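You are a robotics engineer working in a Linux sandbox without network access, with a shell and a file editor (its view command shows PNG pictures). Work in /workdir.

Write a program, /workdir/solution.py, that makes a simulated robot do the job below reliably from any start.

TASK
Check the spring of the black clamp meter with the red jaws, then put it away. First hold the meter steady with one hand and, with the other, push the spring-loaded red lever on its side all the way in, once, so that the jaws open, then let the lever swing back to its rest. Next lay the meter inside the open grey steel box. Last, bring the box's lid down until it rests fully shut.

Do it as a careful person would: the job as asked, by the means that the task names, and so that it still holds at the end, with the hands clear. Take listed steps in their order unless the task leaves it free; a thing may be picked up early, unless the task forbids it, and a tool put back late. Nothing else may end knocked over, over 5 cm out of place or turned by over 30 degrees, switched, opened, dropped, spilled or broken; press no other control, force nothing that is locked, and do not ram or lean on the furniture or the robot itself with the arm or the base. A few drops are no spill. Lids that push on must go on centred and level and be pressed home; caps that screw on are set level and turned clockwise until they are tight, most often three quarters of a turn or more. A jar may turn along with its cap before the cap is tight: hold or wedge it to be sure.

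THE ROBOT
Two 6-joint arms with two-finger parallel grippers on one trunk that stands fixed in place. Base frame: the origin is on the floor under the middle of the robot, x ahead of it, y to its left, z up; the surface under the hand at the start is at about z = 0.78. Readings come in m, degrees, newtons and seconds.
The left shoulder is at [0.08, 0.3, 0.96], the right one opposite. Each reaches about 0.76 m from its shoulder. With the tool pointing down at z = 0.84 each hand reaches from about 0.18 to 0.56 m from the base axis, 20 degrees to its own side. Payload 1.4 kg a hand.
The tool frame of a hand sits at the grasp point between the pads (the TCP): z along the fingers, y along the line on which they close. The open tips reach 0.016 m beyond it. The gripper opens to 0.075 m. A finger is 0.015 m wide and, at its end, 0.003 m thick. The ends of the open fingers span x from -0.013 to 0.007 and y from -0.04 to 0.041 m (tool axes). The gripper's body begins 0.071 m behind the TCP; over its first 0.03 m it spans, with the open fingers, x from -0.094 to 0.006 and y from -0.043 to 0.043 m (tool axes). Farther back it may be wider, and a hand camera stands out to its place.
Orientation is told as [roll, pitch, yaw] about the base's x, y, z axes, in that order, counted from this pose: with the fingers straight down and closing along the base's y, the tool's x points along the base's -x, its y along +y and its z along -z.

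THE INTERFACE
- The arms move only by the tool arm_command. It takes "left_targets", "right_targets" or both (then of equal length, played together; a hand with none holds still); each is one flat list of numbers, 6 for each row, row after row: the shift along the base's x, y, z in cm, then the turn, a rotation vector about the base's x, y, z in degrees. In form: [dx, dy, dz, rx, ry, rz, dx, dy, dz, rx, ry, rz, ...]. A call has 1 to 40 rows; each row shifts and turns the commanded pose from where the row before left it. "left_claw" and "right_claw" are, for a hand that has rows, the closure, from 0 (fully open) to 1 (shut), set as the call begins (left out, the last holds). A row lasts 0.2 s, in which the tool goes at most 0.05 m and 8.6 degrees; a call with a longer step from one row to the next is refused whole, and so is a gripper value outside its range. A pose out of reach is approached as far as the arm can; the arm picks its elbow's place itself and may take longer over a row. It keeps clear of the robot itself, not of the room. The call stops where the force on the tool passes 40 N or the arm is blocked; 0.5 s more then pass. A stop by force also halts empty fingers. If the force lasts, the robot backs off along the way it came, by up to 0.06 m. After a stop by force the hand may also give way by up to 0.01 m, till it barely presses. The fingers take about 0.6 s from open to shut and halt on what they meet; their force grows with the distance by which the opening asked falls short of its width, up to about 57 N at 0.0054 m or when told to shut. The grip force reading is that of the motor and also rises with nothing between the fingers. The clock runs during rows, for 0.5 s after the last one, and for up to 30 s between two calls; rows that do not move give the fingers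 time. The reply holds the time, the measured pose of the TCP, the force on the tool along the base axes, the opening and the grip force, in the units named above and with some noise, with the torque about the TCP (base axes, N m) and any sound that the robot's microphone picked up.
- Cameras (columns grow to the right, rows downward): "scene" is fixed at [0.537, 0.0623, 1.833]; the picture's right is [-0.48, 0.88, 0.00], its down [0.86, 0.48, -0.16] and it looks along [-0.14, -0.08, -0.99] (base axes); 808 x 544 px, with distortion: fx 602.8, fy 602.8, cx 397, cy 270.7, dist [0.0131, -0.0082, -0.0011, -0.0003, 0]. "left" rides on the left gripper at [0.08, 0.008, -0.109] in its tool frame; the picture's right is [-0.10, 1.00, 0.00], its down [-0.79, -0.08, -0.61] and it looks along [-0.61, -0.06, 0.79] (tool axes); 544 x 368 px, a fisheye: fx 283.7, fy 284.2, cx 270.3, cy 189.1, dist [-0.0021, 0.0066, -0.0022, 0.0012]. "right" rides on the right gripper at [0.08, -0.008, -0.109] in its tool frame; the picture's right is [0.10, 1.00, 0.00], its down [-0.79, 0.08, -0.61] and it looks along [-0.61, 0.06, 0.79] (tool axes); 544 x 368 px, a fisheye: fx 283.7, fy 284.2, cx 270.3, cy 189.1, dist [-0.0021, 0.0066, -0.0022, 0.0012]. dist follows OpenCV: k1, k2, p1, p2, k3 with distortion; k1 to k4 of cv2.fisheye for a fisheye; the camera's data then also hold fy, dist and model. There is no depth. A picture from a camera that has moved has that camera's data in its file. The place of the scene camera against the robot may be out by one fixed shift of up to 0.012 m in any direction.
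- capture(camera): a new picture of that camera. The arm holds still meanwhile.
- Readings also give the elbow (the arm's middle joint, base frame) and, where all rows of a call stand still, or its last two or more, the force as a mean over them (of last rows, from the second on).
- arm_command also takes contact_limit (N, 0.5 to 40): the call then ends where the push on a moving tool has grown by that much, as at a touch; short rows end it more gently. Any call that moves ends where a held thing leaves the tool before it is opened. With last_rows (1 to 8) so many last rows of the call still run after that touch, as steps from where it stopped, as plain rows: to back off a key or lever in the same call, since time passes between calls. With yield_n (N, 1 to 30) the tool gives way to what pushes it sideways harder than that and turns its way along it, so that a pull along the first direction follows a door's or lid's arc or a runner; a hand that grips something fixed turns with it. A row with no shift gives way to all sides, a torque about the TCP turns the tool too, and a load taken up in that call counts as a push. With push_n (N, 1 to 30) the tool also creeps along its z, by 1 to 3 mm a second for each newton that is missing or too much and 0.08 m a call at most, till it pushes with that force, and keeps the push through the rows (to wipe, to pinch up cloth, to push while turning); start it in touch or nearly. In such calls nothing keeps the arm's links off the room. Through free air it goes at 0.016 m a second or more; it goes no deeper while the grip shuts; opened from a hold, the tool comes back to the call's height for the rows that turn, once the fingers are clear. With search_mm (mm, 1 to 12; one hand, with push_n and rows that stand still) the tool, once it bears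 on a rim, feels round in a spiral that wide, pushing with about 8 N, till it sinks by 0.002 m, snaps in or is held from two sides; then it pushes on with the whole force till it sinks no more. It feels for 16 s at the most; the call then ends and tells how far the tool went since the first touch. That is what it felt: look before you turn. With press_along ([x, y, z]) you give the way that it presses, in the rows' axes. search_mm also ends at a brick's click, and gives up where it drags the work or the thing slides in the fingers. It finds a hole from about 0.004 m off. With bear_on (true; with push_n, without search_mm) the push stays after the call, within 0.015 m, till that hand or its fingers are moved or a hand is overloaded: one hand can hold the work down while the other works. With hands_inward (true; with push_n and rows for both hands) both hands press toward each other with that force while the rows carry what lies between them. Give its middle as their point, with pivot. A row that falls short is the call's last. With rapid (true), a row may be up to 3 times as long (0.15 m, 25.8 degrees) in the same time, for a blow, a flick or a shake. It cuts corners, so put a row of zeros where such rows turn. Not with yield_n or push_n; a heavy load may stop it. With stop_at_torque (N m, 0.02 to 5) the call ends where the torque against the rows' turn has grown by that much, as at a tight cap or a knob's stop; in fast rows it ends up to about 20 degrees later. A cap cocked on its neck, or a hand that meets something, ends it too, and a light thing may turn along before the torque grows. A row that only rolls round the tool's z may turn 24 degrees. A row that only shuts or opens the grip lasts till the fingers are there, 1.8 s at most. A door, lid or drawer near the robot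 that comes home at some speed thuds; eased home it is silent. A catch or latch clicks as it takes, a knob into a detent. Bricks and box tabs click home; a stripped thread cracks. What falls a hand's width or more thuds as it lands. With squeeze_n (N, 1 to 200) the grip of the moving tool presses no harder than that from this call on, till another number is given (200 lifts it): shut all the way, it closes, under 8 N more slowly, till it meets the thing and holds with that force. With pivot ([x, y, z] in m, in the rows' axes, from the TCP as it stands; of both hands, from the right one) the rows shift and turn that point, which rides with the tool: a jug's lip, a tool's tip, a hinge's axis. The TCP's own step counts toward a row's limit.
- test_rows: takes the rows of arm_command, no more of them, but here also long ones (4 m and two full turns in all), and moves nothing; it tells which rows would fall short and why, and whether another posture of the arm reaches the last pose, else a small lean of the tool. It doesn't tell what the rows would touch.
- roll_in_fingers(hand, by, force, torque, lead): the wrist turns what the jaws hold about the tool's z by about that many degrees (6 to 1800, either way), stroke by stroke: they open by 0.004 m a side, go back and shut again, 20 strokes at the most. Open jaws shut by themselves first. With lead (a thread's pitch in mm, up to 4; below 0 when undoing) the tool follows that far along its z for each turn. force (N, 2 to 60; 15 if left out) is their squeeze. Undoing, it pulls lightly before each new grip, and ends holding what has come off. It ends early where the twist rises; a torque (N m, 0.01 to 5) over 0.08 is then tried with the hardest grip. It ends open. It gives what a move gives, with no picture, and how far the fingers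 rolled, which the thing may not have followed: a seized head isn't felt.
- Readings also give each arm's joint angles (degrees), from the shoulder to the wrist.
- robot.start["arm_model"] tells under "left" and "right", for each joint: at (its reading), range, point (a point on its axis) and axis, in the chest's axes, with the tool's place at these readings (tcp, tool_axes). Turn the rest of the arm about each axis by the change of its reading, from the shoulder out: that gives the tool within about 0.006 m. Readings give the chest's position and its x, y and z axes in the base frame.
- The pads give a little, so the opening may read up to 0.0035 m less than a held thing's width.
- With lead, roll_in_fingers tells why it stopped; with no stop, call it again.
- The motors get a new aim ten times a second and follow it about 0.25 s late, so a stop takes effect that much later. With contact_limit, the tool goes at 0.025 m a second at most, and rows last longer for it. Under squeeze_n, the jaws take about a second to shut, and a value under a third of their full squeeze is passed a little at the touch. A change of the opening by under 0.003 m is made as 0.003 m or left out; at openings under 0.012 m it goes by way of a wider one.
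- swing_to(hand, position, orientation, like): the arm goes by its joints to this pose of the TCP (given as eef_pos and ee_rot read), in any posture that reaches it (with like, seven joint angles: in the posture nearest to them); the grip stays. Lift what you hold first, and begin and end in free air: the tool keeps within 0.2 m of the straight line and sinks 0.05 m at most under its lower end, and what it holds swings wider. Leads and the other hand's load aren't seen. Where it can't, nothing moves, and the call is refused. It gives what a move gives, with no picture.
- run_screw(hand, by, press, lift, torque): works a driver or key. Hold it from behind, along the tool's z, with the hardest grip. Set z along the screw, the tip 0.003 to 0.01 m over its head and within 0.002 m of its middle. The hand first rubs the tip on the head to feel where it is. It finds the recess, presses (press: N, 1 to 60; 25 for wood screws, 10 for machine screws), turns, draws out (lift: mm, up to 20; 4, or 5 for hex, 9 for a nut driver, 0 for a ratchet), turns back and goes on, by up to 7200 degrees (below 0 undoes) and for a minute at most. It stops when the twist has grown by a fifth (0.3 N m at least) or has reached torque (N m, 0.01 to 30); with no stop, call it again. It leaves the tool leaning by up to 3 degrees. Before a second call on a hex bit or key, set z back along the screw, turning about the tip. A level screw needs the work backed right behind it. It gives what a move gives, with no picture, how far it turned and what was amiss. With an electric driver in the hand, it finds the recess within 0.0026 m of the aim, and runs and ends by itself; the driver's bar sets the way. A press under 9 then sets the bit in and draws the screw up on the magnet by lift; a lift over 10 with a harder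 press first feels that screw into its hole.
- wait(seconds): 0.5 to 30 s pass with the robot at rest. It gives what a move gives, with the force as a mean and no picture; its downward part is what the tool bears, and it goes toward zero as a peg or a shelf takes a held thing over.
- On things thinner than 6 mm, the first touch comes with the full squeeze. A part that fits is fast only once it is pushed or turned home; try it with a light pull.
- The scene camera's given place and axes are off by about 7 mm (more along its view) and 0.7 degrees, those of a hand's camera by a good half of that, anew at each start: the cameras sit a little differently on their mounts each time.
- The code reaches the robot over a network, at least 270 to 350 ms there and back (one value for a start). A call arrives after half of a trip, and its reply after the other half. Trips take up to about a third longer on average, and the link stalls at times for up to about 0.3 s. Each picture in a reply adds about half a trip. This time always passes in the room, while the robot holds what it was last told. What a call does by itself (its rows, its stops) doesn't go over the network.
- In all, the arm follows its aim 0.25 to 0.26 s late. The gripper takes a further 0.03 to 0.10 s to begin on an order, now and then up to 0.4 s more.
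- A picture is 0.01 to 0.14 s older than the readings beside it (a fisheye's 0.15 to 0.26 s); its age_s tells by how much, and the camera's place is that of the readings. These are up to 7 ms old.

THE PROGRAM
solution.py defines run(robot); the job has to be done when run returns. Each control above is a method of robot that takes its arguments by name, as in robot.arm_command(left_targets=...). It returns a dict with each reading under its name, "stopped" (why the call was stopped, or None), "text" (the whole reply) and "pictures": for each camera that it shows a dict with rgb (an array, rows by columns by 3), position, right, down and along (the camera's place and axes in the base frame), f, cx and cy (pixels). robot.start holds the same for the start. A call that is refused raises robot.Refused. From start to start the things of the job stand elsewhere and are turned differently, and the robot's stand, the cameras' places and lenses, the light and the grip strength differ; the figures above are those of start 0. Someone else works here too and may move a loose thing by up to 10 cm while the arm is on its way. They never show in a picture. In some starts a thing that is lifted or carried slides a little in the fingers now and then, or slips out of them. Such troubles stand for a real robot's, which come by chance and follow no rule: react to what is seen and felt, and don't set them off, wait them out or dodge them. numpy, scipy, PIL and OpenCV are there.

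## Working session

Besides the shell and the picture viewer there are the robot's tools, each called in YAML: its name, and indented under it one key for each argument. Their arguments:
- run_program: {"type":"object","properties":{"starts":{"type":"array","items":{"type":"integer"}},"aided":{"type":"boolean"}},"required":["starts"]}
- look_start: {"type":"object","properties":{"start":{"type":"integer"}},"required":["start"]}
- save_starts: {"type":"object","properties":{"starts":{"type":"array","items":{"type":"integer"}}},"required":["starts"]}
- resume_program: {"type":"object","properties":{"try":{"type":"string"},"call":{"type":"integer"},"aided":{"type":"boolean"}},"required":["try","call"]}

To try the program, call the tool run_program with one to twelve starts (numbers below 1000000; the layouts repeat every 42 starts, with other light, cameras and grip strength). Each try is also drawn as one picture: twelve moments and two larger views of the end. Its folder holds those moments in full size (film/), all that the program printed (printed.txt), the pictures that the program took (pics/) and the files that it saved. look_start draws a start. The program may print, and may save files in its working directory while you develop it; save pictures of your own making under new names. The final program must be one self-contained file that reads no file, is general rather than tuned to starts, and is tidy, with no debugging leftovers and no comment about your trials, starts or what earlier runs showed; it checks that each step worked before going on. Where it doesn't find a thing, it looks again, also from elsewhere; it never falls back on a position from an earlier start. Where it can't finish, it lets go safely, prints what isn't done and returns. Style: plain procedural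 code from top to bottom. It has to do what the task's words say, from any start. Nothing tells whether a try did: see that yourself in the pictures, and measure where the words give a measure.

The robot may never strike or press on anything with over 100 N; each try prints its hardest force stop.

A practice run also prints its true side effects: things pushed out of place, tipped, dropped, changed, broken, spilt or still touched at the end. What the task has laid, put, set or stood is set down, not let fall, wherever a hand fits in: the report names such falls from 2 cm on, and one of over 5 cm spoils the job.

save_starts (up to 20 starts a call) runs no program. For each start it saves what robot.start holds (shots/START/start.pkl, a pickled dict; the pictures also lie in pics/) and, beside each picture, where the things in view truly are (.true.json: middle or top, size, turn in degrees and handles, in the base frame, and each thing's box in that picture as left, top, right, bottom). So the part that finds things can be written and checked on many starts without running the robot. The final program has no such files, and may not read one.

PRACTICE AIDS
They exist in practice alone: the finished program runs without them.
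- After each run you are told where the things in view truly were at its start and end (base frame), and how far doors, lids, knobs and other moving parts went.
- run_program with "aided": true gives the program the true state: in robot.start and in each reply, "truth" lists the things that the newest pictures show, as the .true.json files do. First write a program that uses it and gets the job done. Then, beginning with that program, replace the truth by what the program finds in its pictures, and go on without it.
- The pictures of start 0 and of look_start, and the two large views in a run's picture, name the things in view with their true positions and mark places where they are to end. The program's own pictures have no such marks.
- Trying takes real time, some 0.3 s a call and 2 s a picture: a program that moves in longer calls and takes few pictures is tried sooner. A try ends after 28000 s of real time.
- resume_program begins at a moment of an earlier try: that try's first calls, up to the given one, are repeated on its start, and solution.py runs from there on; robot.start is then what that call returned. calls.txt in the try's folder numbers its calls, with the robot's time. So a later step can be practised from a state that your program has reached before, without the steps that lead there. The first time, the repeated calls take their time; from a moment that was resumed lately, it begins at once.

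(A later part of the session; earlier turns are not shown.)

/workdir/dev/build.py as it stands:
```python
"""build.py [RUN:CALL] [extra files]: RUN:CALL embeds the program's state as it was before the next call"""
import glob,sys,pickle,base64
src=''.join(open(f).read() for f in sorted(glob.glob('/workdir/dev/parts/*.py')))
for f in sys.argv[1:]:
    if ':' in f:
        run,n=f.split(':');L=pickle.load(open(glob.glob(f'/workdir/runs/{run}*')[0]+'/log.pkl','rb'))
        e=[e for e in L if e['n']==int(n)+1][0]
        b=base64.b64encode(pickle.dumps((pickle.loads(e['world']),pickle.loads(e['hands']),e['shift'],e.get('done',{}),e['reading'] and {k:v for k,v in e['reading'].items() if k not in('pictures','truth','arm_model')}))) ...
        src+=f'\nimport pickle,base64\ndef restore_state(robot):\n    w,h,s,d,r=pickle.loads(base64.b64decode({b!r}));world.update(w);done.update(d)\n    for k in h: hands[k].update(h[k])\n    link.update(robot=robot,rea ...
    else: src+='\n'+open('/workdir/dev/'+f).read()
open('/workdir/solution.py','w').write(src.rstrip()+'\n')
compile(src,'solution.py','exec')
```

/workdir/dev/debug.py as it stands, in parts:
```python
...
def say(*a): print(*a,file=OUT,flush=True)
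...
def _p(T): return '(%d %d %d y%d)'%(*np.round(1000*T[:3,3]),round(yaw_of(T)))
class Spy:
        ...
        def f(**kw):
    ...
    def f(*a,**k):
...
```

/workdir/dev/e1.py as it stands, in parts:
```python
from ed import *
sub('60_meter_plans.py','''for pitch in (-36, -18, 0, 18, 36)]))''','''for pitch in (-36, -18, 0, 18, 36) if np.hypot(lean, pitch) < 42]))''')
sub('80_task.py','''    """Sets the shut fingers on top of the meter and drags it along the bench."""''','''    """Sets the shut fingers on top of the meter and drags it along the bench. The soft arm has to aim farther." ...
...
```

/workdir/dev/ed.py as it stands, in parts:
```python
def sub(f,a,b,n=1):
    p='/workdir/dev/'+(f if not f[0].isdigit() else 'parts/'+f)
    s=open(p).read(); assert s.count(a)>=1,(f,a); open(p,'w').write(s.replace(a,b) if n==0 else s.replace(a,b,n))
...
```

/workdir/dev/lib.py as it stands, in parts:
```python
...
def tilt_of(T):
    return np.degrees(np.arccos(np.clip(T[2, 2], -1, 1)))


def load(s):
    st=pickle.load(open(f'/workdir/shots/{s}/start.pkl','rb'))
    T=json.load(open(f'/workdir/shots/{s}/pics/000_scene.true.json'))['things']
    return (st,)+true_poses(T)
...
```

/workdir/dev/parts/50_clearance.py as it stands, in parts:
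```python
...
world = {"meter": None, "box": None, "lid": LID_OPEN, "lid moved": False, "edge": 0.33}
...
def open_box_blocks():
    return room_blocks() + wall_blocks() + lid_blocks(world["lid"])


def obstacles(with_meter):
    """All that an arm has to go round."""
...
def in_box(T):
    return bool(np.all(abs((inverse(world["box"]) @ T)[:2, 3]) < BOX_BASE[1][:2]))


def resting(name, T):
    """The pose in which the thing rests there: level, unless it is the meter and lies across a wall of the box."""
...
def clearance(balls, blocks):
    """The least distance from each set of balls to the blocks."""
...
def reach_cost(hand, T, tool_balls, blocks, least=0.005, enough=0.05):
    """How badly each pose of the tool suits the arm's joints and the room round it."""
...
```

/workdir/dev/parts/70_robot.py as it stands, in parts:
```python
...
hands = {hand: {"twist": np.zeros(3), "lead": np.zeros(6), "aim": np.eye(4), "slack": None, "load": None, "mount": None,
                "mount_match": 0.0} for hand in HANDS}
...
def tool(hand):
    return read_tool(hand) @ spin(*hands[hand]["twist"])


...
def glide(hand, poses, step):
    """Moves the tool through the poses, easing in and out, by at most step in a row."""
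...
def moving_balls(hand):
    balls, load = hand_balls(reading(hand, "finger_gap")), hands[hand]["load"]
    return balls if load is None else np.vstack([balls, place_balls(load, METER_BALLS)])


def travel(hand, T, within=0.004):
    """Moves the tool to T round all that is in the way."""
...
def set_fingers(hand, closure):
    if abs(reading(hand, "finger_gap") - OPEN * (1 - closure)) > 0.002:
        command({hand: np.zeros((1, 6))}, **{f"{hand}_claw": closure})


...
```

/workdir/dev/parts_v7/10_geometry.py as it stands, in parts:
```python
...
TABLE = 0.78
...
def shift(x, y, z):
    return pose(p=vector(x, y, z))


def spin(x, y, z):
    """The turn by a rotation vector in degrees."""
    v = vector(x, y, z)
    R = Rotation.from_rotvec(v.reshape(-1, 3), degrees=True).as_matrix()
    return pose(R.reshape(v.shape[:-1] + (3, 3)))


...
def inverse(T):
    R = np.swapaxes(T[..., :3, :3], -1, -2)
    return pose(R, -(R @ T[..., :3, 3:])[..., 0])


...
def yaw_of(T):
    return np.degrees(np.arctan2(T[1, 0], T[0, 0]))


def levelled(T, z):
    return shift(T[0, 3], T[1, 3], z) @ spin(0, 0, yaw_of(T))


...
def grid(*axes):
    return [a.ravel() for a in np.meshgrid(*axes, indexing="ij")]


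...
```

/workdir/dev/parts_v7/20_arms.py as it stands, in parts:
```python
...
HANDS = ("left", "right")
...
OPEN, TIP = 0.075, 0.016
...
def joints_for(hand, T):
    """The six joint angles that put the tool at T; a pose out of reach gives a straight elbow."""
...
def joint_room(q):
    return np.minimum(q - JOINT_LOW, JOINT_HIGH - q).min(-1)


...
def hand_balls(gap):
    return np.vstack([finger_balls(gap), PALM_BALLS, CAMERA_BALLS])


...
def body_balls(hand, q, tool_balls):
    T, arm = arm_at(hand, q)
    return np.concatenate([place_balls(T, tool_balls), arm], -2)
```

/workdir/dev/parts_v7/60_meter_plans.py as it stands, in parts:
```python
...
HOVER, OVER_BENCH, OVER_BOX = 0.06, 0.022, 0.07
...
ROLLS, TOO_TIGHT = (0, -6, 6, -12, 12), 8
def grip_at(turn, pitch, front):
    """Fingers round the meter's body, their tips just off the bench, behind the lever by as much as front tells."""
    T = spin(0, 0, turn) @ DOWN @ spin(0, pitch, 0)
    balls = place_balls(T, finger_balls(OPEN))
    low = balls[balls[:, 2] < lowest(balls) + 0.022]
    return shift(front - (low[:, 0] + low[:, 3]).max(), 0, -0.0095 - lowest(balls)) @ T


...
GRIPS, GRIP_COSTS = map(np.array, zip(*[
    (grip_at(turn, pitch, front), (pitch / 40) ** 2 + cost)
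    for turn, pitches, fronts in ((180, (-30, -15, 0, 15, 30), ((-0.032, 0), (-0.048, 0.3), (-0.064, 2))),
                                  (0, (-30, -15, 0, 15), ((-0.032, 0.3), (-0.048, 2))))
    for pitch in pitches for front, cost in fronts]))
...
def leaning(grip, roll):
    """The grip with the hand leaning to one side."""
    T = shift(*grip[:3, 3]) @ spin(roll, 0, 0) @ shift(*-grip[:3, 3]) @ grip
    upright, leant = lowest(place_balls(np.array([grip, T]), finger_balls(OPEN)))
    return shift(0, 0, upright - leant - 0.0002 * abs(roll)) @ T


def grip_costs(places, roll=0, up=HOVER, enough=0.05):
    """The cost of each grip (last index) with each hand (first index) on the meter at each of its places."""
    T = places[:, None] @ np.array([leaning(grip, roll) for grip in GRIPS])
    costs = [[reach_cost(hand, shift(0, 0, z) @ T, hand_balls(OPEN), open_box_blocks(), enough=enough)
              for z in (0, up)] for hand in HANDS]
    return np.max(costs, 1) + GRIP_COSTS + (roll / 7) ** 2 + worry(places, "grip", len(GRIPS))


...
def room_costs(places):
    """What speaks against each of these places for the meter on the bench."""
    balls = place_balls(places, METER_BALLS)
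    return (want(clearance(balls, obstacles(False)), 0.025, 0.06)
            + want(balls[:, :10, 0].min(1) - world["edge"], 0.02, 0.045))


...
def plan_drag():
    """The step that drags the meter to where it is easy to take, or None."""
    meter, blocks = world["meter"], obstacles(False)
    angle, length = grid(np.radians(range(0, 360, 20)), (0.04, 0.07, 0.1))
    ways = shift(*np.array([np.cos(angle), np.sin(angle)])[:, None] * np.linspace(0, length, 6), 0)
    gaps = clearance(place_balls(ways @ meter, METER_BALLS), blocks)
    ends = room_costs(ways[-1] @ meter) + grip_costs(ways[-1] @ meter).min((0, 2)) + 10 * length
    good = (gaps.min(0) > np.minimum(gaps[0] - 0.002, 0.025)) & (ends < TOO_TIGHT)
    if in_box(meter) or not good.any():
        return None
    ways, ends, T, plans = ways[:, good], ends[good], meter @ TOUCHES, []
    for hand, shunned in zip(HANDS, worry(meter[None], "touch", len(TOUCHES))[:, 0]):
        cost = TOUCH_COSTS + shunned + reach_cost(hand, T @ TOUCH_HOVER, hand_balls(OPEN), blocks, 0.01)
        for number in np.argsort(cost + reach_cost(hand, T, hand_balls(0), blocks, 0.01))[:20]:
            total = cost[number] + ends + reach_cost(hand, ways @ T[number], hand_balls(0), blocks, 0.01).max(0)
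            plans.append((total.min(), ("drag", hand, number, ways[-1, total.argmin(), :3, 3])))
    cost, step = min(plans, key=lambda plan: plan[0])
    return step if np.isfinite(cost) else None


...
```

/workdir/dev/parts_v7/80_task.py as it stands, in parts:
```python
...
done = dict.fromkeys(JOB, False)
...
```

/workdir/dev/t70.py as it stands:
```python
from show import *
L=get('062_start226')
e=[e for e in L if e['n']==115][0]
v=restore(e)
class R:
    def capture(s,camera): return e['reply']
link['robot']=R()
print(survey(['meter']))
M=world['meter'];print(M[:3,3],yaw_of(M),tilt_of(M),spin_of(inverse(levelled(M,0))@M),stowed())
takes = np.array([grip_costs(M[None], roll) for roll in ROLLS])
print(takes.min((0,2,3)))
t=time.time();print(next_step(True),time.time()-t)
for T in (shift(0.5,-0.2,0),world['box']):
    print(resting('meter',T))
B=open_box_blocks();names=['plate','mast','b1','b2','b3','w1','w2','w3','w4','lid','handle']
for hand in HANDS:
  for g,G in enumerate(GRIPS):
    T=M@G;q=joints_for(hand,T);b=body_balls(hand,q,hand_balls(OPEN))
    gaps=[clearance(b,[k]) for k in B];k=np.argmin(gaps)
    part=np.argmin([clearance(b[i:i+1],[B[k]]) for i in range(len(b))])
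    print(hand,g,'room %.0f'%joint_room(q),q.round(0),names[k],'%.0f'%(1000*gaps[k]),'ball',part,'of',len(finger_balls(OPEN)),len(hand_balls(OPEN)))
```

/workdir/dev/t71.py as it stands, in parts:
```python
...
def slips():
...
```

```bash
cd /workdir/dev; python - <<'E'
from ed import *
sub('60_meter_plans.py','''    meter, blocks = world["meter"], obstacles(False)
    angle, length = grid(np.radians(range(0, 360, 20)), (0.04, 0.07, 0.1))''','''    meter, blocks = world["meter"], open_box_blocks()
    angle, length = grid(np.radians(range(0, 360, 20)), (0.02, 0.04, 0.07, 0.1))''')
sub('60_meter_plans.py','''    ends = room_costs(ways[-1] @ meter) + grip_costs(ways[-1] @ meter).min((0, 2)) + 10 * length
    good = (gaps.min(0) > np.minimum(gaps[0] - 0.002, 0.025)) & (ends < TOO_TIGHT)
    if in_box(meter) or not good.any():
''','''    ends = (0 if in_box(meter) else room_costs(ways[-1] @ meter)) + grip_costs(ways[-1] @ meter).min((0, 2))
    ends += 10 * length
    good = (gaps.min(0) > np.minimum(gaps[0] - 0.002, 0.025)) & (ends < TOO_TIGHT)
    if not good.any():
''')
E
cat > t72.py <<'E'
from t71 import *
import collections
S=slips();bad=pickle.load(open('slipbad.pkl','rb'));C=collections.Counter()
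G0,C0=GRIPS,GRIP_COSTS
import lib
extra=[grip_at(0,30,-0.032),grip_at(180,45,-0.032),grip_at(180,-45,-0.032),grip_at(0,-45,-0.032),grip_at(0,0,-0.02),grip_at(0,15,-0.02),grip_at(180,-15,-0.02),grip_at(180,-30,-0.02)]
for i in bad:
    s=S[i];world.update(edge=s[1],box=s[2]);M=resting('meter',s[3]);world['meter']=M
    kind=('in' if in_box(M) else 'out')+('-tilt' if M[2,2]<0.995 else '-flat')
    d=plan_drag()
    e=[min(max(reach_cost(h,(shift(0,0,z)@M@leaning(G,r))[None],hand_balls(OPEN),open_box_blocks())[0] for z in(0,HOVER)) for h in HANDS for r in ROLLS) for G in extra]
    l=inverse(s[2])@M
    print(s[0],kind,np.round(1000*l[:2,3]),round(yaw_of(l)),'tilt %.0f'%tilt_of(M),d and (d[1],d[2],np.round(1000*d[3][:2])),np.flatnonzero(np.isfinite(e)))
    C[kind,bool(d),np.isfinite(e).any()]+=1
for k in sorted(C): print(k,C[k])
E
time python t72.py
```

```text
058_start1020 in-tilt [ 66. -67.] -135 tilt 32 ('left', np.int64(866), array([ -3., -20.])) []
058_start1020 in-tilt [ 54. -65.] -140 tilt 30 ('left', np.int64(488), array([-3., 20.])) []
058_start1020 in-tilt [ 45. -55.] -145 tilt 22 ('left', np.int64(488), array([ 3., 20.])) [6 7]
058_start1033 out-flat [-93. 131.] -176 tilt 0 None []
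058_start1033 out-flat [-82. 113.] -176 tilt 0 None []
058_start1033 out-tilt [-69.  97.] -176 tilt 41 None []
058_start1033 in-tilt [-56.  81.] -176 tilt 24 ('left', np.int64(769), array([-17.,  98.])) []
058_start1033 in-tilt [-42.  66.] -176 tilt 41 ('left', np.int64(77), array([-7., 39.])) []
058_start1033 in-tilt [-27.  52.] -176 tilt 40 None []
058_start1033 in-tilt [-11.  39.] -176 tilt 8 ('left', np.int64(392), array([-7., 39.])) []
058_start1033 in-flat [ 6. 27.] -176 tilt 0 ('left', np.int64(392), array([38., 14.])) []
058_start1033 in-tilt [-50.  26.] -174 tilt 16 ('left', np.int64(414), array([-7., 39.])) []
058_start1033 in-tilt [-52.  29.] -174 tilt 16 ('left', np.int64(414), array([ 7., 39.])) []
058_start1033 in-tilt [-52.  32.] -175 tilt 16 ('left', np.int64(414), array([ 7., 39.])) []
058_start1033 in-tilt [-47.  26.] -175 tilt 16 ('left', np.int64(414), array([-7., 39.])) [4]
058_start1052 in-tilt [  4. -45.] 8 tilt 36 ('left', np.int64(1118), array([ 3., 20.])) []
058_start1052 in-flat [ -2. -27.] 5 tilt 0 ('left', np.int64(1122), array([31., 26.])) []
058_start1089 in-tilt [-35. -70.] -16 tilt 44 ('left', np.int64(404), array([ 3., 20.])) [4]
058_start1104 in-flat [ 49. -15.] -155 tilt 0 ('left', np.int64(1017), array([ 3., 20.])) [7]
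058_start1107 out-flat [ 33. 133.] 11 tilt 0 None []
058_start1107 out-tilt [36. 91.] 13 tilt 43 None []
058_start1107 in-tilt [39. 71.] 14 tilt 44 None []
058_start80 in-flat [ -3. -39.] -180 tilt 0 ('right', np.int64(382), array([-20., -35.])) []
059_start212 in-tilt [ -6. -42.] 8 tilt 28 ('left', np.int64(761), array([ 3., 20.])) []
059_start213 in-tilt [ 56. -37.] 5 tilt 16 ('left', np.int64(807), array([20., 35.])) []
059_start213 in-tilt [ 54. -54.] 0 tilt 29 ('left', np.int64(760), array([ 7., 39.])) []
059_start213 in-tilt [ 43. -37.] 0 tilt 14 ('left', np.int64(141), array([ 7., 39.])) []
059_start215 in-tilt [-84. -30.] 159 tilt 20 ('left', np.int64(404), array([-31.,  26.])) []
059_start215 in-tilt [-66. -24.] 163 tilt 18 ('left', np.int64(787), array([-20.,  35.])) []
059_start216 in-flat [ 34. -42.] 174 tilt 0 ('left', np.int64(976), array([ 7., 39.])) []
059_start218 out-tilt [-162.   74.] 180 tilt 37 None []
059_start218 out-tilt [-152.   58.] -180 tilt 26 None []
059_start218 out-tilt [-141.   43.] -179 tilt 32 None []
059_start218 out-tilt [-129.   29.] -179 tilt 40 None []
059_start218 in-tilt [-57. -35.] -177 tilt 16 ('left', np.int64(1122), array([-40.,   0.])) []
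059_start218 in-flat [-40. -45.] -177 tilt 0 ('left', np.int64(5), array([-31., -26.])) []
059_start218 in-tilt [ -4. -60.] -177 tilt 40 ('left', np.int64(393), array([-38.,  14.])) [3]
059_start218 in-flat [ -5. -43.] -178 tilt 0 ('left', np.int64(383), array([-38., -14.])) []
059_start219 in-tilt [-93. -30.] -74 tilt 46 None []
059_start219 in-tilt [-87. -32.] -79 tilt 27 None []
059_start219 in-tilt [-81. -33.] -84 tilt 25 None []
059_start219 in-tilt [-75. -35.] -90 tilt 18 None []
059_start219 in-tilt [-70. -36.] -95 tilt 18 None []
059_start219 in-tilt [-64. -37.] -100 tilt 18 None []
059_start219 in-tilt [-58. -38.] -105 tilt 18 None []
059_start219 in-tilt [-52. -39.] -111 tilt 20 None []
059_start219 in-tilt [-47. -39.] -116 tilt 20 None []
059_start219 in-tilt [-41. -40.] -122 tilt 20 None [5]
059_start219 in-tilt [-35. -40.] -127 tilt 22 None [5]
059_start220 in-flat [  5. -32.] -179 tilt 0 ('left', np.int64(287), array([20.,  0.])) []
059_start222 in-flat [ 49. -11.] -155 tilt 0 ('left', np.int64(1017), array([-3., 20.])) [7]
059_start222 in-flat [ 46. -14.] -156 tilt 0 ('left', np.int64(1017), array([ 3., 20.])) [7]
062_start224 in-tilt [ -4. -55.] 1 tilt 40 None []
062_start224 in-flat [ -2. -34.] 1 tilt 0 ('left', np.int64(392), array([-20.,  35.])) []
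062_start225 out-tilt [-19. 119.] -160 tilt 37 None []
062_start225 out-tilt [-28. 102.] -161 tilt 25 None []
062_start225 out-tilt [-36.  84.] -162 tilt 41 None []
062_start225 in-tilt [-43.  66.] -162 tilt 44 ('left', np.int64(1122), array([ 7., 39.])) []
062_start225 in-tilt [-49.  47.] -163 tilt 28 ('left', np.int64(1128), array([ 7., 39.])) []
062_start225 in-tilt [-55.  29.] -164 tilt 16 ('left', np.int64(1128), array([-7., 39.])) []
062_start226 in-tilt [-104.  -47.] -78 tilt 12 ('left', np.int64(430), array([10., 17.])) [4]
062_start226 in-tilt [-88. -58.] -80 tilt 27 None []
062_start226 in-tilt [-71. -68.] -83 tilt 23 ('left', np.int64(68), array([20., 35.])) []
062_start226 in-tilt [-53. -77.] -85 tilt 34 None []
062_start226 out-tilt [-35. -86.] -88 tilt 40 None []
062_start226 out-tilt [-18. -94.] -91 tilt 32 None [3]
062_start226 out-tilt [ -3. -96.] -94 tilt 32 None [3]
062_start226 out-tilt [  2. -92.] -99 tilt 32 None [3]
062_start226 out-tilt [  6. -89.] -104 tilt 41 None [3]
062_start226 out-tilt [  8. -87.] -109 tilt 41 None []
062_start226 out-tilt [ 11. -83.] -114 tilt 41 None []
062_start226 in-tilt [ 14. -81.] -119 tilt 34 None [0]
062_start226 in-tilt [ 37. -59.] -157 tilt 24 ('left', np.int64(745), array([-15., -13.])) []
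062_start226 in-tilt [ 39. -56.] -162 tilt 27 ('left', np.int64(750), array([-15., -13.])) []
062_start226 in-tilt [ 42. -54.] -167 tilt 41 None []
062_start226 in-tilt [ 44. -51.] -172 tilt 28 None []
062_start226 in-flat [ 26. -36.] -175 tilt 0 ('left', np.int64(761), array([-20., -35.])) []
062_start227 out-tilt [-38. -93.] -28 tilt 48 None [1]
062_start227 in-tilt [-26. -74.] -22 tilt 44 None []
062_start228 in-tilt [-100.  -20.] 145 tilt 20 ('left', np.int64(603), array([-54.,  45.])) []
062_start228 in-tilt [-78. -41.] 155 tilt 27 None []
062_start228 in-tilt [-53. -62.] 165 tilt 30 ('left', np.int64(204), array([-54., -45.])) [7]
062_start228 out-tilt [ -9. -89.] 178 tilt 40 None []
062_start228 out-tilt [  2. -92.] -179 tilt 40 None []
062_start228 out-tilt [  3. -88.] -178 tilt 40 None []
062_start228 in-tilt [  7. -61.] -176 tilt 41 None [6]
062_start228 in-flat [  9. -50.] -175 tilt 0 ('left', np.int64(5), array([-38., -14.])) []
062_start228 in-flat [ 11. -37.] -174 tilt 0 ('left', np.int64(939), array([-31., -26.])) []
062_start228 in-flat [18. 25.] -170 tilt 0 ('left', np.int64(934), array([ 31., -26.])) []
062_start228 in-flat [14. 24.] -173 tilt 0 ('left', np.int64(934), array([20.,  0.])) []
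062_start229 in-flat [ 45. -18.] 165 tilt 0 ('left', np.int64(955), array([31., 26.])) [7]
062_start229 in-flat [40. -7.] 140 tilt 0 ('left', np.int64(976), array([19.,  7.])) [4]
062_start230 out-flat [-61. 152.] 155 tilt 0 None []
062_start230 out-flat [-65. 130.] 155 tilt 0 None []
062_start230 out-tilt [-68. 109.] 155 tilt 37 None []
062_start230 out-tilt [-70.  87.] 155 tilt 48 None []
062_start230 in-tilt [-65. -16.] 158 tilt 18 ('left', np.int64(808), array([  3., -20.])) [4]
062_start230 in-tilt [-64. -19.] 161 tilt 16 ('left', np.int64(787), array([  3., -20.])) []
062_start230 in-tilt [-62. -21.] 164 tilt 16 ('left', np.int64(787), array([  3., -20.])) []
062_start230 in-tilt [-60. -23.] 166 tilt 16 ('left', np.int64(766), array([  3., -20.])) []
062_start230 in-tilt [-56. -24.] 168 tilt 16 ('left', np.int64(787), array([-20., -35.])) []
062_start230 in-tilt [-52. -24.] 170 tilt 16 ('left', np.int64(766), array([-20., -35.])) []
062_start234 out-tilt [ 14. 119.] -161 tilt 37 None []
062_start234 out-tilt [10. 97.] -160 tilt 45 None []
062_start234 in-tilt [ 7. 75.] -159 tilt 46 ('left', np.int64(1122), array([ 7., 39.])) []
062_start234 in-tilt [ 6. 52.] -158 tilt 38 ('left', np.int64(1018), array([20., 35.])) []
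062_start234 in-flat [ 5. 30.] -157 tilt 0 ('left', np.int64(1106), array([-7., 39.])) []
062_start234 in-tilt [ 10. -37.] -153 tilt 41 ('left', np.int64(299), array([ 35., -61.])) []
062_start234 in-tilt [  6. -44.] -166 tilt 13 ('left', np.int64(362), array([  7., -39.])) []
062_start235 out-flat [-97. 112.] -170 tilt 0 None []
062_start235 out-tilt [-89.  95.] -171 tilt 45 None []
062_start235 in-tilt [-80.  79.] -171 tilt 12 ('left', np.int64(1126), array([-17.,  98.])) []
062_start235 in-tilt [-70.  63.] -172 tilt 12 ('left', np.int64(877), array([12., 69.])) []
062_start235 in-tilt [-62.  49.] -173 tilt 27 ('left', np.int64(1059), array([ 7., 39.])) []
062_start235 in-tilt [-66.  41.] -173 tilt 27 ('left', np.int64(765), array([-7., 39.])) []
062_start235 in-tilt [-66.  33.] -174 tilt 16 ('left', np.int64(414), array([20., 35.])) []
062_start235 in-tilt [-64.  26.] -175 tilt 16 ('left', np.int64(414), array([-7., 39.])) []
('in-flat', True, np.False_) 14
('in-flat', True, np.True_) 5
('in-tilt', False, np.False_) 18
('in-tilt', False, np.True_) 4
('in-tilt', True, np.False_) 38
('in-tilt', True, np.True_) 7
('out-flat', False, np.False_) 6
('out-tilt', False, np.False_) 20
('out-tilt', False, np.True_) 5
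real	0m28.239s
user	0m28.250s
sys	0m0.111s
```

```bash
cd /workdir/dev; python t70.py | head -5; cat exp21.py
```

```text
[]
[0.4944 0.1288 0.8203] -13.813429884993642 16.47973859455641 [  3.974  -15.9935   0.5585] False
[inf inf]
None 0.7892913818359375
[[ 1.     0.     0.     0.5  ]

_count=[0]
def next_move():
    global TOUCH_COSTS
    find("box");find("meter");settle_doubt()
    if _count[0]>=5: return False
    _count[0]+=1
    rng=np.random.default_rng(int(world['box'][0,3]*1e5)+_count[0])
    TOUCH_COSTS=8*rng.random(len(TOUCHES))+5*(TOUCHES[:,2,2]<-0.82)
    step=plan_drag()
    if step is None: print('none');return True
    _,hand,n,way=step;before=TRUTH['meter']
    x,turn,lean,pitch=np.unravel_index(n,(3,18,5,5))
    try: drag(hand,TOUCHES[n],way)
    finally:
        look("scene")
        print(hand[0],x,20*turn,18*lean-36,18*pitch-36,1000*way[:2,3],_err(TRUTH['meter'],before)[[0,1,2,5]],TRUTH['tilt'])
    return True
```

```bash
cd /workdir/dev; cat > t73.py <<'E'
exec(open('t70.py').read().split('takes =')[0])
for hand in HANDS:
 for turn in (0,180):
  for pitch in (-45,-30,-15,0,15,22,30,38,45):
    row=[]
    for front in (-0.032,-0.02,-0.01,0.0,0.02):
      G=grip_at(turn,pitch,front)
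      best=-99
      for r in ROLLS:
        T=M@leaning(G,r);q=joints_for(hand,T)
        if joint_room(q)<0: continue
        best=max(best,1000*clearance(body_balls(hand,q,hand_balls(OPEN)),open_box_blocks()))
      row.append('%4.0f(%3.0f)'%(best,1000*G[0,3]))
    print(hand,turn,pitch,*row)
E
python t73.py
```

```text
[]
[0.4944 0.1288 0.8203] -13.813429884993642 16.47973859455641 [  3.974  -15.9935   0.5585] False
left 0 -45  -39(-48)  -38(-36)  -38(-26)  -36(-16)  -33(  4)
left 0 -30  -20(-48)  -19(-36)  -18(-26)  -18(-16)  -18(  4)
left 0 -15  -17(-52)  -16(-40)  -16(-30)  -17(-20)  -27( -0)
left 0 0  -22(-53)  -25(-41)  -25(-31)  -26(-21)   -7( -1)
left 0 15  -22(-62)  -22(-50)  -12(-40)   -3(-30)   16(-10)
left 0 22  -17(-63)   -6(-51)    4(-41)  -99(-31)  -99(-11)
left 0 30  -10(-75)    1(-63)  -99(-53)  -99(-43)  -99(-23)
left 0 38  -20(-146)  -18(-134)  -19(-124)  -26(-114)  -99(-94)
left 0 45  -24(-145)  -29(-133)  -99(-123)  -99(-113)  -99(-93)
left 180 -45  -99(-45)  -99(-33)  -99(-23)  -99(-13)  -99(  7)
left 180 -30  -99(-38)  -99(-26)  -99(-16)  -99( -6)  -99( 14)
left 180 -15  -99(-39)  -99(-27)  -99(-17)  -99( -7)  -99( 13)
left 180 0  -99(-39)  -99(-27)  -99(-17)  -99( -7)  -99( 13)
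left 180 15  -99(-43)  -99(-31)  -99(-21)  -99(-11)  -99(  9)
left 180 22  -99(-44)  -99(-32)  -99(-22)  -99(-12)  -99(  8)
left 180 30  -99(-46)  -99(-34)  -99(-24)  -99(-14)  -99(  6)
left 180 38  -99(-47)  -99(-35)  -99(-25)  -99(-15)  -99(  5)
left 180 45  -99(-40)  -99(-28)  -99(-18)  -99( -8)  -99( 12)
right 0 -45  -42(-48)  -38(-36)  -41(-26)  -37(-16)  -37(  4)
right 0 -30  -28(-48)  -20(-36)  -16(-26)  -16(-16)  -18(  4)
right 0 -15  -17(-52)  -20(-40)  -19(-30)  -17(-20)  -27( -0)
right 0 0  -99(-53)  -99(-41)  -99(-31)  -99(-21)  -99( -1)
right 0 15  -99(-62)  -99(-50)  -99(-40)  -99(-30)  -99(-10)
right 0 22  -99(-63)  -99(-51)  -99(-41)  -99(-31)  -99(-11)
right 0 30  -99(-75)  -99(-63)  -99(-53)  -99(-43)  -99(-23)
right 0 38  -99(-146)  -99(-134)  -99(-124)  -99(-114)  -99(-94)
right 0 45  -99(-145)  -99(-133)  -99(-123)  -99(-113)  -99(-93)
right 180 -45  -99(-45)  -99(-33)  -99(-23)  -99(-13)  -99(  7)
right 180 -30  -99(-38)  -99(-26)  -99(-16)  -99( -6)  -99( 14)
right 180 -15  -99(-39)  -99(-27)  -99(-17)  -99( -7)  -99( 13)
right 180 0  -26(-39)  -30(-27)  -99(-17)  -99( -7)  -99( 13)
right 180 15  -44(-43)  -42(-31)  -40(-21)  -36(-11)  -22(  9)
right 180 22  -44(-44)  -39(-32)  -42(-22)  -41(-12)  -40(  8)
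right 180 30  -27(-46)  -40(-34)  -40(-24)  -44(-14)  -54(  6)
right 180 38  -23(-47)  -25(-35)  -39(-25)  -45(-15)  -99(  5)
right 180 45  -24(-40)  -29(-28)  -38(-18)  -99( -8)  -99( 12)
```

```bash
cd /workdir/dev; cat /workdir/runs/061*/printed.txt; cat > exp22.py <<'E'

done["checked"]=done["sprang back"]=True
_lay=lay;_drops=[0]
def lay(hand,grip,target):
    if not in_box(target) or _drops[0]>=3: return _lay(hand,grip,target)
    _drops[0]+=1
    rng=np.random.default_rng(int(world['box'][0,3]*1e5)+_drops[0])
    for _ in range(500):
        P=shift(*rng.uniform(-0.1,0.1,2),0)@levelled(target,TABLE+0.075)@spin(0,0,rng.uniform(-50,50))
        T=P@inverse(hands[hand]['load']);R=resting('meter',P)
        if not 10<tilt_of(R)<30: continue
        if np.isfinite(reach_cost(hand,T[None],moving_balls(hand),open_box_blocks(),0.006)[0]) and np.isfinite(reach_cost(hand,T[None],hand_balls(OPEN),open_box_blocks(),0.012)[0]): break
    travel(hand,T);hands[hand]['load']=None;set_fingers(hand,0);glide(hand,[shift(0,0,0.04)@tool(hand)],0.012)
    say('  DROPPED at',_p(inverse(world['box'])@P))
E
python build.py exp22.py debug.py; awk 'length>120' parts/*
```

```text
r 2 280 36 -18 [-20.  -34.6] [-13. -16.   0.   2.] 0
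r 0 200 -18 -36 [ -6.9 -39.4] [ -5. -13.   0.  -4.] 0
r 1 180 -18 -36 [-6.9 39.4] [ 3. 22.  0.  1.] 0
r 1 120 -36 -36 [ -6.9 -39.4] [0. 0. 0. 0.] 0
r 0 180 -18 -36 [ -6.9 -39.4] [ -4. -10.   0.  -5.] 0
Not done: pushing the lever all the way in; seeing the lever swing back; laying the meter in the box; shutting the lid
r 2 200 -18 -36 [ 35.  -60.6] [ 16. -41.   0.   1.] 0
r 0 140 -36 -36 [  6.9 -39.4] [0. 0. 0. 0.] 0
r 2 20 0 36 [  6.9 -39.4] [ -3. -21.   0.   0.] 0
r 0 100 -36 0 [ 20.  -34.6] [  4. -16.   0.  -3.] 0
r 1 60 -36 36 [  6.9 -39.4] [0. 0. 0. 0.] 0
Not done: pushing the lever all the way in; seeing the lever swing back; laying the meter in the box; shutting the lid
r 2 320 -36 -36 [ -6.9 -39.4] [0. 0. 0. 0.] 0
r 2 320 -36 -36 [ -6.9 -39.4] [1. 0. 0. 0.] 0
r 2 340 -36 0 [ -6.9 -39.4] [ -8. -19.   0.  -4.] 0
r 2 320 -36 -36 [  6.9 -39.4] [0. 0. 0. 0.] 0
r 0 320 -36 36 [  6.9 -39.4] [ 0.  0.  0. -1.] 0
Not done: pushing the lever all the way in; seeing the lever swing back; laying the meter in the box; shutting the lid
r 0 40 -36 36 [ -6.9 -39.4] [ 0.  0.  0. -1.] 0
r 1 340 -36 36 [ -6.9 -39.4] [0. 0. 0. 0.] 0
r 2 0 -36 0 [ -6.9 -39.4] [ -3. -15.   0.   0.] 0
r 1 20 -36 0 [  6.9 -39.4] [  2. -10.   0.  -1.] 0
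r 1 40 -36 18 [-20.  -34.6] [-16. -19.   0.  -1.] 0
Not done: pushing the lever all the way in; seeing the lever swing back; laying the meter in the box; shutting the lid
```

run_program:
  starts: [226,228,230,213,222,235]
  aided: true

```text
start 226: the program ran to its end; ended at 1728 s after 450 calls; force stops 0; side effects: none; picture: runs/063_start226/film.png
truly, at the start (base frame, m): clamp meter middle [0.542, -0.07, 0.795], turned 39.0 degrees; clamp meter jaw lever middle [0.595, -0.062, 0.795], turned to -0.0 degrees (shut 0.0, open 24.0); cash box top [0.48, 0.177, 0.784], turned 95.0 degrees; cash box lid middle [0.35, 0.166, 0.914], turned to 105.0 degrees (shut 0.0, open 105.0); cash box middle [0.48, 0.177, 0.806], turned 95.0 degrees; inner red case latch middle [0.791, 0.426, 0.864], turned to 0.0 degrees (shut 0.0, open 110.0)
truly, at the end (base frame, m): clamp meter middle [0.578, 0.096, 0.848], turned -53.0 degrees; clamp meter jaw lever middle [0.584, 0.043, 0.848], turned to -0.0 degrees (shut 0.0, open 24.0); cash box top [0.48, 0.177, 0.784], turned 95.0 degrees; cash box lid middle [0.35, 0.166, 0.914], turned to 105.0 degrees (shut 0.0, open 105.0)
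truly, parts that move: clamp meter jaw lever turns from 0 (shut) to 24 (open) degrees: -0 at the start, -0 to -0 on the way, -0 at the end; cash box lid turns from 0 (shut) to 105 (open) degrees: 105 at the start, 105 to 105 on the way, 105 at the end; inner red case latch turns from 0 (shut) to 110 (open) degrees: 0 at the start, 0 to 0 on the way, 0 at the end; bit case latch turns from 0 (shut) to 100 (open) degrees: -0 at the start, -0 to -0 on the way, -0 at the end; carton end flap turns from -70 (shut) to 40 (open) degrees: -0.1 at the start, -0.1 to -0.1 on the way, -0.1 at the end; carton bottom flap turns from -100 (shut) to 30 (open) degrees: 0.1 at the start, 0.1 to 0.1 on the way, 0.1 at the end; carton top flap turns from -60 (shut) to 65 (open) degrees: 0 at the start, 0 to 0 on the way, 0 at the end
Setback: the meter is not to be seen
Setback: the meter is not to be seen
Setback: the meter is not to be seen
Setback: the meter is not to be seen
Setback: the meter is not to be seen
Setback: the meter is not to be seen
Setback: the meter is not to be seen
Setback: the meter is not to be seen
Setback: the meter is not to be seen
Setback: neither hand can take the meter
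Setback: the meter is not to be seen
Setback: the meter is not to be seen
Setback: the meter is not to be seen
Setback: the meter is not to be seen
Setback: the meter is not to be seen
Setback: the meter is not to be seen
Setback: the meter is not to be seen
Setback: the meter is not to be seen
Not done: laying the meter in the box; shutting the lid

start 228: the program ran to its end; ended at 341 s after 147 calls; force stops 0; side effects: none; picture: runs/063_start228/film.png
truly, at the start (base frame, m): clamp meter middle [0.402, -0.072, 0.795], turned 142.0 degrees; clamp meter jaw lever middle [0.382, -0.023, 0.795], turned to -0.0 degrees (shut 0.0, open 24.0); cash box top [0.543, 0.165, 0.784], turned 89.0 degrees; cash box lid middle [0.413, 0.168, 0.914], turned to 105.0 degrees (shut 0.0, open 105.0); cash box middle [0.543, 0.165, 0.806], turned 89.0 degrees; inner red case latch middle [0.691, 0.426, 0.864], turned to 0.0 degrees (shut 0.0, open 110.0); bit case lid middle [0.764, -0.397, 0.835], turned to -0.0 degrees (shut 0.0, open 100.0); wooden bit case middle [0.76, -0.398, 0.804], turned -83.0 degrees; red case lid middle [0.808, 0.558, 0.893], turned to -0.0 degrees (shut 0.0, open 100.0); steel case middle [0.79, 0.558, 0.821], turned -89.0 degrees; lot tag middle [0.884, 0.417, 0.899], its own corners [[0.84, 0.468, 0.9], [0.878, 0.35, 0.899], [0.928, 0.366, 0.899], [0.889, 0.484, 0.9]], 100% lying open; tag string middle [0.823, 0.077, 0.978]; carton bottom flap middle [0.861, 0.148, 0.989], turned to 0.1 degrees (shut -100.0, open 30.0); outer red case latch middle [0.686, 0.685, 0.864], turned to 0.0 degrees (shut 0.0, open 110.0); carton end flap middle [0.843, 0.117, 1.03], turned to -0.1 degrees (shut -70.0, open 40.0); grinding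 point middle [0.826, -0.389, 0.813], turned -83.0 degrees
truly, at the end (base frame, m): clamp meter middle [0.571, 0.167, 0.799], turned -79.0 degrees; clamp meter jaw lever middle [0.554, 0.117, 0.799], turned to -0.0 degrees (shut 0.0, open 24.0); cash box lid middle [0.547, 0.166, 0.856], turned to -0.0 degrees (shut 0.0, open 105.0); bit case latch middle [0.642, -0.411, 0.825], turned to -0.0 degrees (shut 0.0, open 100.0)
truly, parts that move: clamp meter jaw lever turns from 0 (shut) to 24 (open) degrees: -0 at the start, -0 to -0 on the way, -0 at the end; cash box lid turns from 0 (shut) to 105 (open) degrees: 105 at the start, -0 to 105 on the way, -0 at the end; inner red case latch turns from 0 (shut) to 110 (open) degrees: 0 at the start, 0 to 0 on the way, 0 at the end; bit case lid turns from 0 (shut) to 100 (open) degrees: -0 at the start, -0 to -0 on the way, -0 at the end; red case lid turns from 0 (shut) to 100 (open) degrees: -0 at the start, -0 to -0 on the way, -0 at the end; carton bottom flap turns from -100 (shut) to 30 (open) degrees: 0.1 at the start, 0.1 to 0.1 on the way, 0.1 at the end; outer red case latch turns from 0 (shut) to 110 (open) degrees: 0 at the start, 0 to 0 on the way, 0 at the end; carton end flap turns from -70 (shut) to 40 (open) degrees: -0.1 at the start, -0.1 to -0.1 on the way, -0.1 at the end
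Setback: the meter is not where it was
Done: the spring is checked and the meter is shut in the box.

start 230: the program ran to its end; ended at 383 s after 132 calls; force stops 0; side effects: none; picture: runs/063_start230/film.png
truly, at the start (base frame, m): clamp meter middle [0.349, -0.186, 0.795], turned -108.0 degrees; clamp meter jaw lever middle [0.31, -0.221, 0.795], turned to -0.0 degrees (shut 0.0, open 24.0); cash box top [0.471, 0.078, 0.784], turned -174.0 degrees; cash box lid middle [0.485, -0.051, 0.914], turned to 105.0 degrees (shut 0.0, open 105.0); cash box middle [0.471, 0.078, 0.806], turned -174.0 degrees; inner red case latch middle [0.691, 0.426, 0.864], turned to 0.0 degrees (shut 0.0, open 110.0); bit case lid middle [0.764, -0.397, 0.835], turned to -0.0 degrees (shut 0.0, open 100.0); wooden bit case middle [0.76, -0.398, 0.804], turned -83.0 degrees; grinding point middle [0.813, -0.28, 0.813], turned -84.0 degrees; grinding point middle [0.815, -0.298, 0.813], turned -83.0 degrees; grinding point middle [0.818, -0.316, 0.813], turned -83.0 degrees; grinding point middle [0.82, -0.334, 0.813], turned -83.0 degrees; grinding point middle [0.824, -0.371, 0.813], turned -83.0 degrees; grinding point middle [0.826, -0.389, 0.813], turned -83.0 degrees; grinding point middle [0.828, -0.407, 0.813], turned -83.0 degrees
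truly, at the end (base frame, m): clamp meter middle [0.394, 0.128, 0.845], turned -152.0 degrees; clamp meter jaw lever middle [0.341, 0.13, 0.846], turned to -0.0 degrees (shut 0.0, open 24.0); cash box top [0.471, 0.078, 0.784], turned -174.0 degrees; cash box lid middle [0.485, -0.051, 0.914], turned to 105.0 degrees (shut 0.0, open 105.0); bit case latch middle [0.642, -0.411, 0.825], turned to -0.0 degrees (shut 0.0, open 100.0)
truly, parts that move: clamp meter jaw lever turns from 0 (shut) to 24 (open) degrees: -0 at the start, -0 to -0 on the way, -0 at the end; cash box lid turns from 0 (shut) to 105 (open) degrees: 105 at the start, 105 to 105 on the way, 105 at the end; inner red case latch turns from 0 (shut) to 110 (open) degrees: 0 at the start, 0 to 0 on the way, 0 at the end; bit case lid turns from 0 (shut) to 100 (open) degrees: -0 at the start, -0 to -0 on the way, -0 at the end; bit case latch turns from 0 (shut) to 100 (open) degrees: -0 at the start, -0 to -0 on the way, -0 at the end
Setback: the left hand does not see the meter
Setback: the left hand does not see the meter
Setback: the left hand does not see the meter
Setback: the left hand does not see the meter
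Setback: the left hand does not see the meter
Setback: the right hand does not see the meter
Setback: the left hand does not see the meter
Setback: the left hand does not see the meter
Setback: the left hand does not see the meter
Setback: the left hand does not see the meter
Setback: the right hand does not see the meter
Setback: the left hand does not see the meter
Setback: the right hand does not see the meter
Setback: the left hand does not see the meter
Setback: the left hand does not see the meter
Setback: the left hand does not see the meter
Setback: the right hand does not see the meter
Setback: the left hand does not see the meter
Not done: laying the meter in the box; shutting the lid

start 213: the program ran to its end; ended at 486 s after 185 calls; force stops 0; side effects: none; picture: runs/063_start213/film.png
truly, at the start (base frame, m): clamp meter middle [0.543, -0.211, 0.795], turned -119.0 degrees; clamp meter jaw lever middle [0.498, -0.238, 0.795], turned to -0.0 degrees (shut 0.0, open 24.0); cash box top [0.533, 0.058, 0.784], turned -50.0 degrees; cash box lid middle [0.632, 0.142, 0.914], turned to 105.0 degrees (shut 0.0, open 105.0); cash box middle [0.533, 0.058, 0.806], turned -50.0 degrees; bit case latch middle [0.742, -0.411, 0.825], turned to -0.0 degrees (shut 0.0, open 100.0); inner red case latch middle [0.791, 0.426, 0.864], turned to 0.0 degrees (shut 0.0, open 110.0)
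truly, at the end (base frame, m): clamp meter middle [0.462, 0.074, 0.832], turned 163.0 degrees; clamp meter jaw lever middle [0.425, 0.112, 0.836], turned to -0.0 degrees (shut 0.0, open 24.0); cash box top [0.533, 0.058, 0.784], turned -50.0 degrees; cash box lid middle [0.632, 0.142, 0.914], turned to 105.0 degrees (shut 0.0, open 105.0)
truly, parts that move: clamp meter jaw lever turns from 0 (shut) to 24 (open) degrees: -0 at the start, -0 to -0 on the way, -0 at the end; cash box lid turns from 0 (shut) to 105 (open) degrees: 105 at the start, 105 to 105 on the way, 105 at the end; bit case latch turns from 0 (shut) to 100 (open) degrees: -0 at the start, -0 to -0 on the way, -0 at the end; inner red case latch turns from 0 (shut) to 110 (open) degrees: 0 at the start, 0 to 0 on the way, 0 at the end; bit case lid turns from 0 (shut) to 100 (open) degrees: -0 at the start, -0 to -0 on the way, -0 at the end; carton end flap turns from -70 (shut) to 40 (open) degrees: -0.1 at the start, -0.1 to -0.1 on the way, -0.1 at the end; carton bottom flap turns from -100 (shut) to 30 (open) degrees: 0.1 at the start, 0.1 to 0.1 on the way, 0.1 at the end
Setback: the left hand cannot reach that far
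Setback: the meter is not where it was
Setback: the meter is not where it was
Setback: the meter is not where it was
Setback: the meter is not where it was
Setback: the meter is not where it was
Setback: the meter is not where it was
Setback: the meter is not where it was
Setback: the meter is not where it was
Setback: the meter is not where it was
Setback: the meter is not where it was
Setback: the meter is not where it was
Setback: the meter is not where it was
Setback: the meter is not where it was
Setback: the meter is not where it was
Setback: the meter is not where it was
Setback: the meter is not where it was
Not done: laying the meter in the box; shutting the lid

start 222: the program ran to its end; ended at 481 s after 169 calls; force stops 0; side effects: none; picture: runs/063_start222/film.png
truly, at the start (base frame, m): clamp meter middle [0.362, -0.252, 0.795], turned -131.0 degrees; clamp meter jaw lever middle [0.312, -0.27, 0.795], turned to -0.0 degrees (shut 0.0, open 24.0); cash box top [0.397, 0.2, 0.784], turned -88.0 degrees; cash box lid middle [0.527, 0.204, 0.914], turned to 105.0 degrees (shut 0.0, open 105.0); cash box middle [0.397, 0.2, 0.806], turned -88.0 degrees; bit case latch middle [0.642, -0.411, 0.825], turned to -0.0 degrees (shut 0.0, open 100.0); inner red case latch middle [0.691, 0.426, 0.864], turned to 0.0 degrees (shut 0.0, open 110.0); bit case lid middle [0.764, -0.397, 0.835], turned to -0.0 degrees (shut 0.0, open 100.0); wooden bit case middle [0.76, -0.398, 0.804], turned -83.0 degrees; grinding point middle [0.813, -0.28, 0.813], turned -84.0 degrees; grinding point middle [0.815, -0.298, 0.813], turned -83.0 degrees; grinding point middle [0.818, -0.316, 0.813], turned -83.0 degrees; grinding point middle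 [0.82, -0.334, 0.813], turned -83.0 degrees; grinding point middle [0.824, -0.371, 0.813], turned -83.0 degrees; grinding point middle [0.826, -0.389, 0.813], turned -83.0 degrees; grinding point middle [0.828, -0.407, 0.813], turned -83.0 degrees
truly, at the end (base frame, m): clamp meter middle [0.343, 0.258, 0.835], turned 121.0 degrees; clamp meter jaw lever middle [0.34, 0.311, 0.837], turned to -0.0 degrees (shut 0.0, open 24.0); cash box top [0.397, 0.2, 0.784], turned -88.0 degrees; cash box lid middle [0.527, 0.204, 0.914], turned to 105.0 degrees (shut 0.0, open 105.0); cash box middle [0.397, 0.2, 0.806], turned -88.0 degrees
truly, parts that move: clamp meter jaw lever turns from 0 (shut) to 24 (open) degrees: -0 at the start, -0 to -0 on the way, -0 at the end; cash box lid turns from 0 (shut) to 105 (open) degrees: 105 at the start, 105 to 105 on the way, 105 at the end; bit case latch turns from 0 (shut) to 100 (open) degrees: -0 at the start, -0 to -0 on the way, -0 at the end; inner red case latch turns from 0 (shut) to 110 (open) degrees: 0 at the start, 0 to 0 on the way, 0 at the end; bit case lid turns from 0 (shut) to 100 (open) degrees: -0 at the start, -0 to -0 on the way, -0 at the end
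Setback: the left hand does not see the meter
Setback: the left hand does not see the meter
Setback: the left hand does not see the meter
Setback: the left hand does not see the meter
Setback: the left hand does not see the meter
Setback: the left hand does not see the meter
Setback: the left hand does not see the meter
Setback: the left hand does not see the meter
Setback: the left hand does not see the meter
Setback: the left hand does not see the meter
Setback: the left hand does not see the meter
Setback: the left hand does not see the meter
Setback: the left hand does not see the meter
Setback: the left hand does not see the meter
Setback: the left hand does not see the meter
Setback: the left hand does not see the meter
Not done: laying the meter in the box; shutting the lid

start 235: the program ran to its end; ended at 1301 s after 390 calls; force stops 0; side effects: none; picture: runs/063_start235/film.png
truly, at the start (base frame, m): clamp meter middle [0.516, -0.189, 0.795], turned 18.0 degrees; clamp meter jaw lever middle [0.568, -0.2, 0.795], turned to -0.0 degrees (shut 0.0, open 24.0); cash box top [0.56, 0.208, 0.784], turned 148.0 degrees; cash box lid middle [0.49, 0.098, 0.914], turned to 105.0 degrees (shut 0.0, open 105.0); cash box middle [0.56, 0.208, 0.806], turned 148.0 degrees; bit case latch middle [0.742, -0.411, 0.825], turned to -0.0 degrees (shut 0.0, open 100.0); inner red case latch middle [0.791, 0.426, 0.864], turned to 0.0 degrees (shut 0.0, open 110.0)
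truly, at the end (base frame, m): clamp meter middle [0.546, 0.283, 0.844], turned 166.0 degrees; clamp meter jaw lever middle [0.508, 0.32, 0.846], turned to -0.0 degrees (shut 0.0, open 24.0); cash box top [0.56, 0.208, 0.784], turned 148.0 degrees; cash box lid middle [0.49, 0.098, 0.914], turned to 105.0 degrees (shut 0.0, open 105.0)
truly, parts that move: clamp meter jaw lever turns from 0 (shut) to 24 (open) degrees: -0 at the start, -0 to -0 on the way, -0 at the end; cash box lid turns from 0 (shut) to 105 (open) degrees: 105 at the start, 105 to 105 on the way, 105 at the end; bit case latch turns from 0 (shut) to 100 (open) degrees: -0 at the start, -0 to -0 on the way, -0 at the end; inner red case latch turns from 0 (shut) to 110 (open) degrees: 0 at the start, 0 to 0 on the way, 0 at the end; bit case lid turns from 0 (shut) to 100 (open) degrees: -0 at the start, -0 to -0 on the way, -0 at the end; carton end flap turns from -70 (shut) to 40 (open) degrees: -0.1 at the start, -0.1 to -0.1 on the way, -0.1 at the end; red case lid turns from 0 (shut) to 100 (open) degrees: -0 at the start, -0 to -0 on the way, -0 at the end
Setback: the meter is not where it was expected
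Setback: the meter is not where it was
Setback: the robot stopped (stopped in row 8 (left hand): the held thing left the tool; the commanded pose is now the measured one)
Setback: the left hand does not see the meter
Setback: the meter is not to be seen
Setback: the meter is not to be seen
Setback: the meter is not to be seen
Setback: the meter is not to be seen
Setback: the meter is not to be seen
Setback: the meter is not to be seen
Setback: the meter is not to be seen
Setback: the meter is not to be seen
Setback: the meter is not to be seen
Setback: the meter is not to be seen
Setback: the meter is not to be seen
Not done: laying the meter in the box; shutting the lid
```

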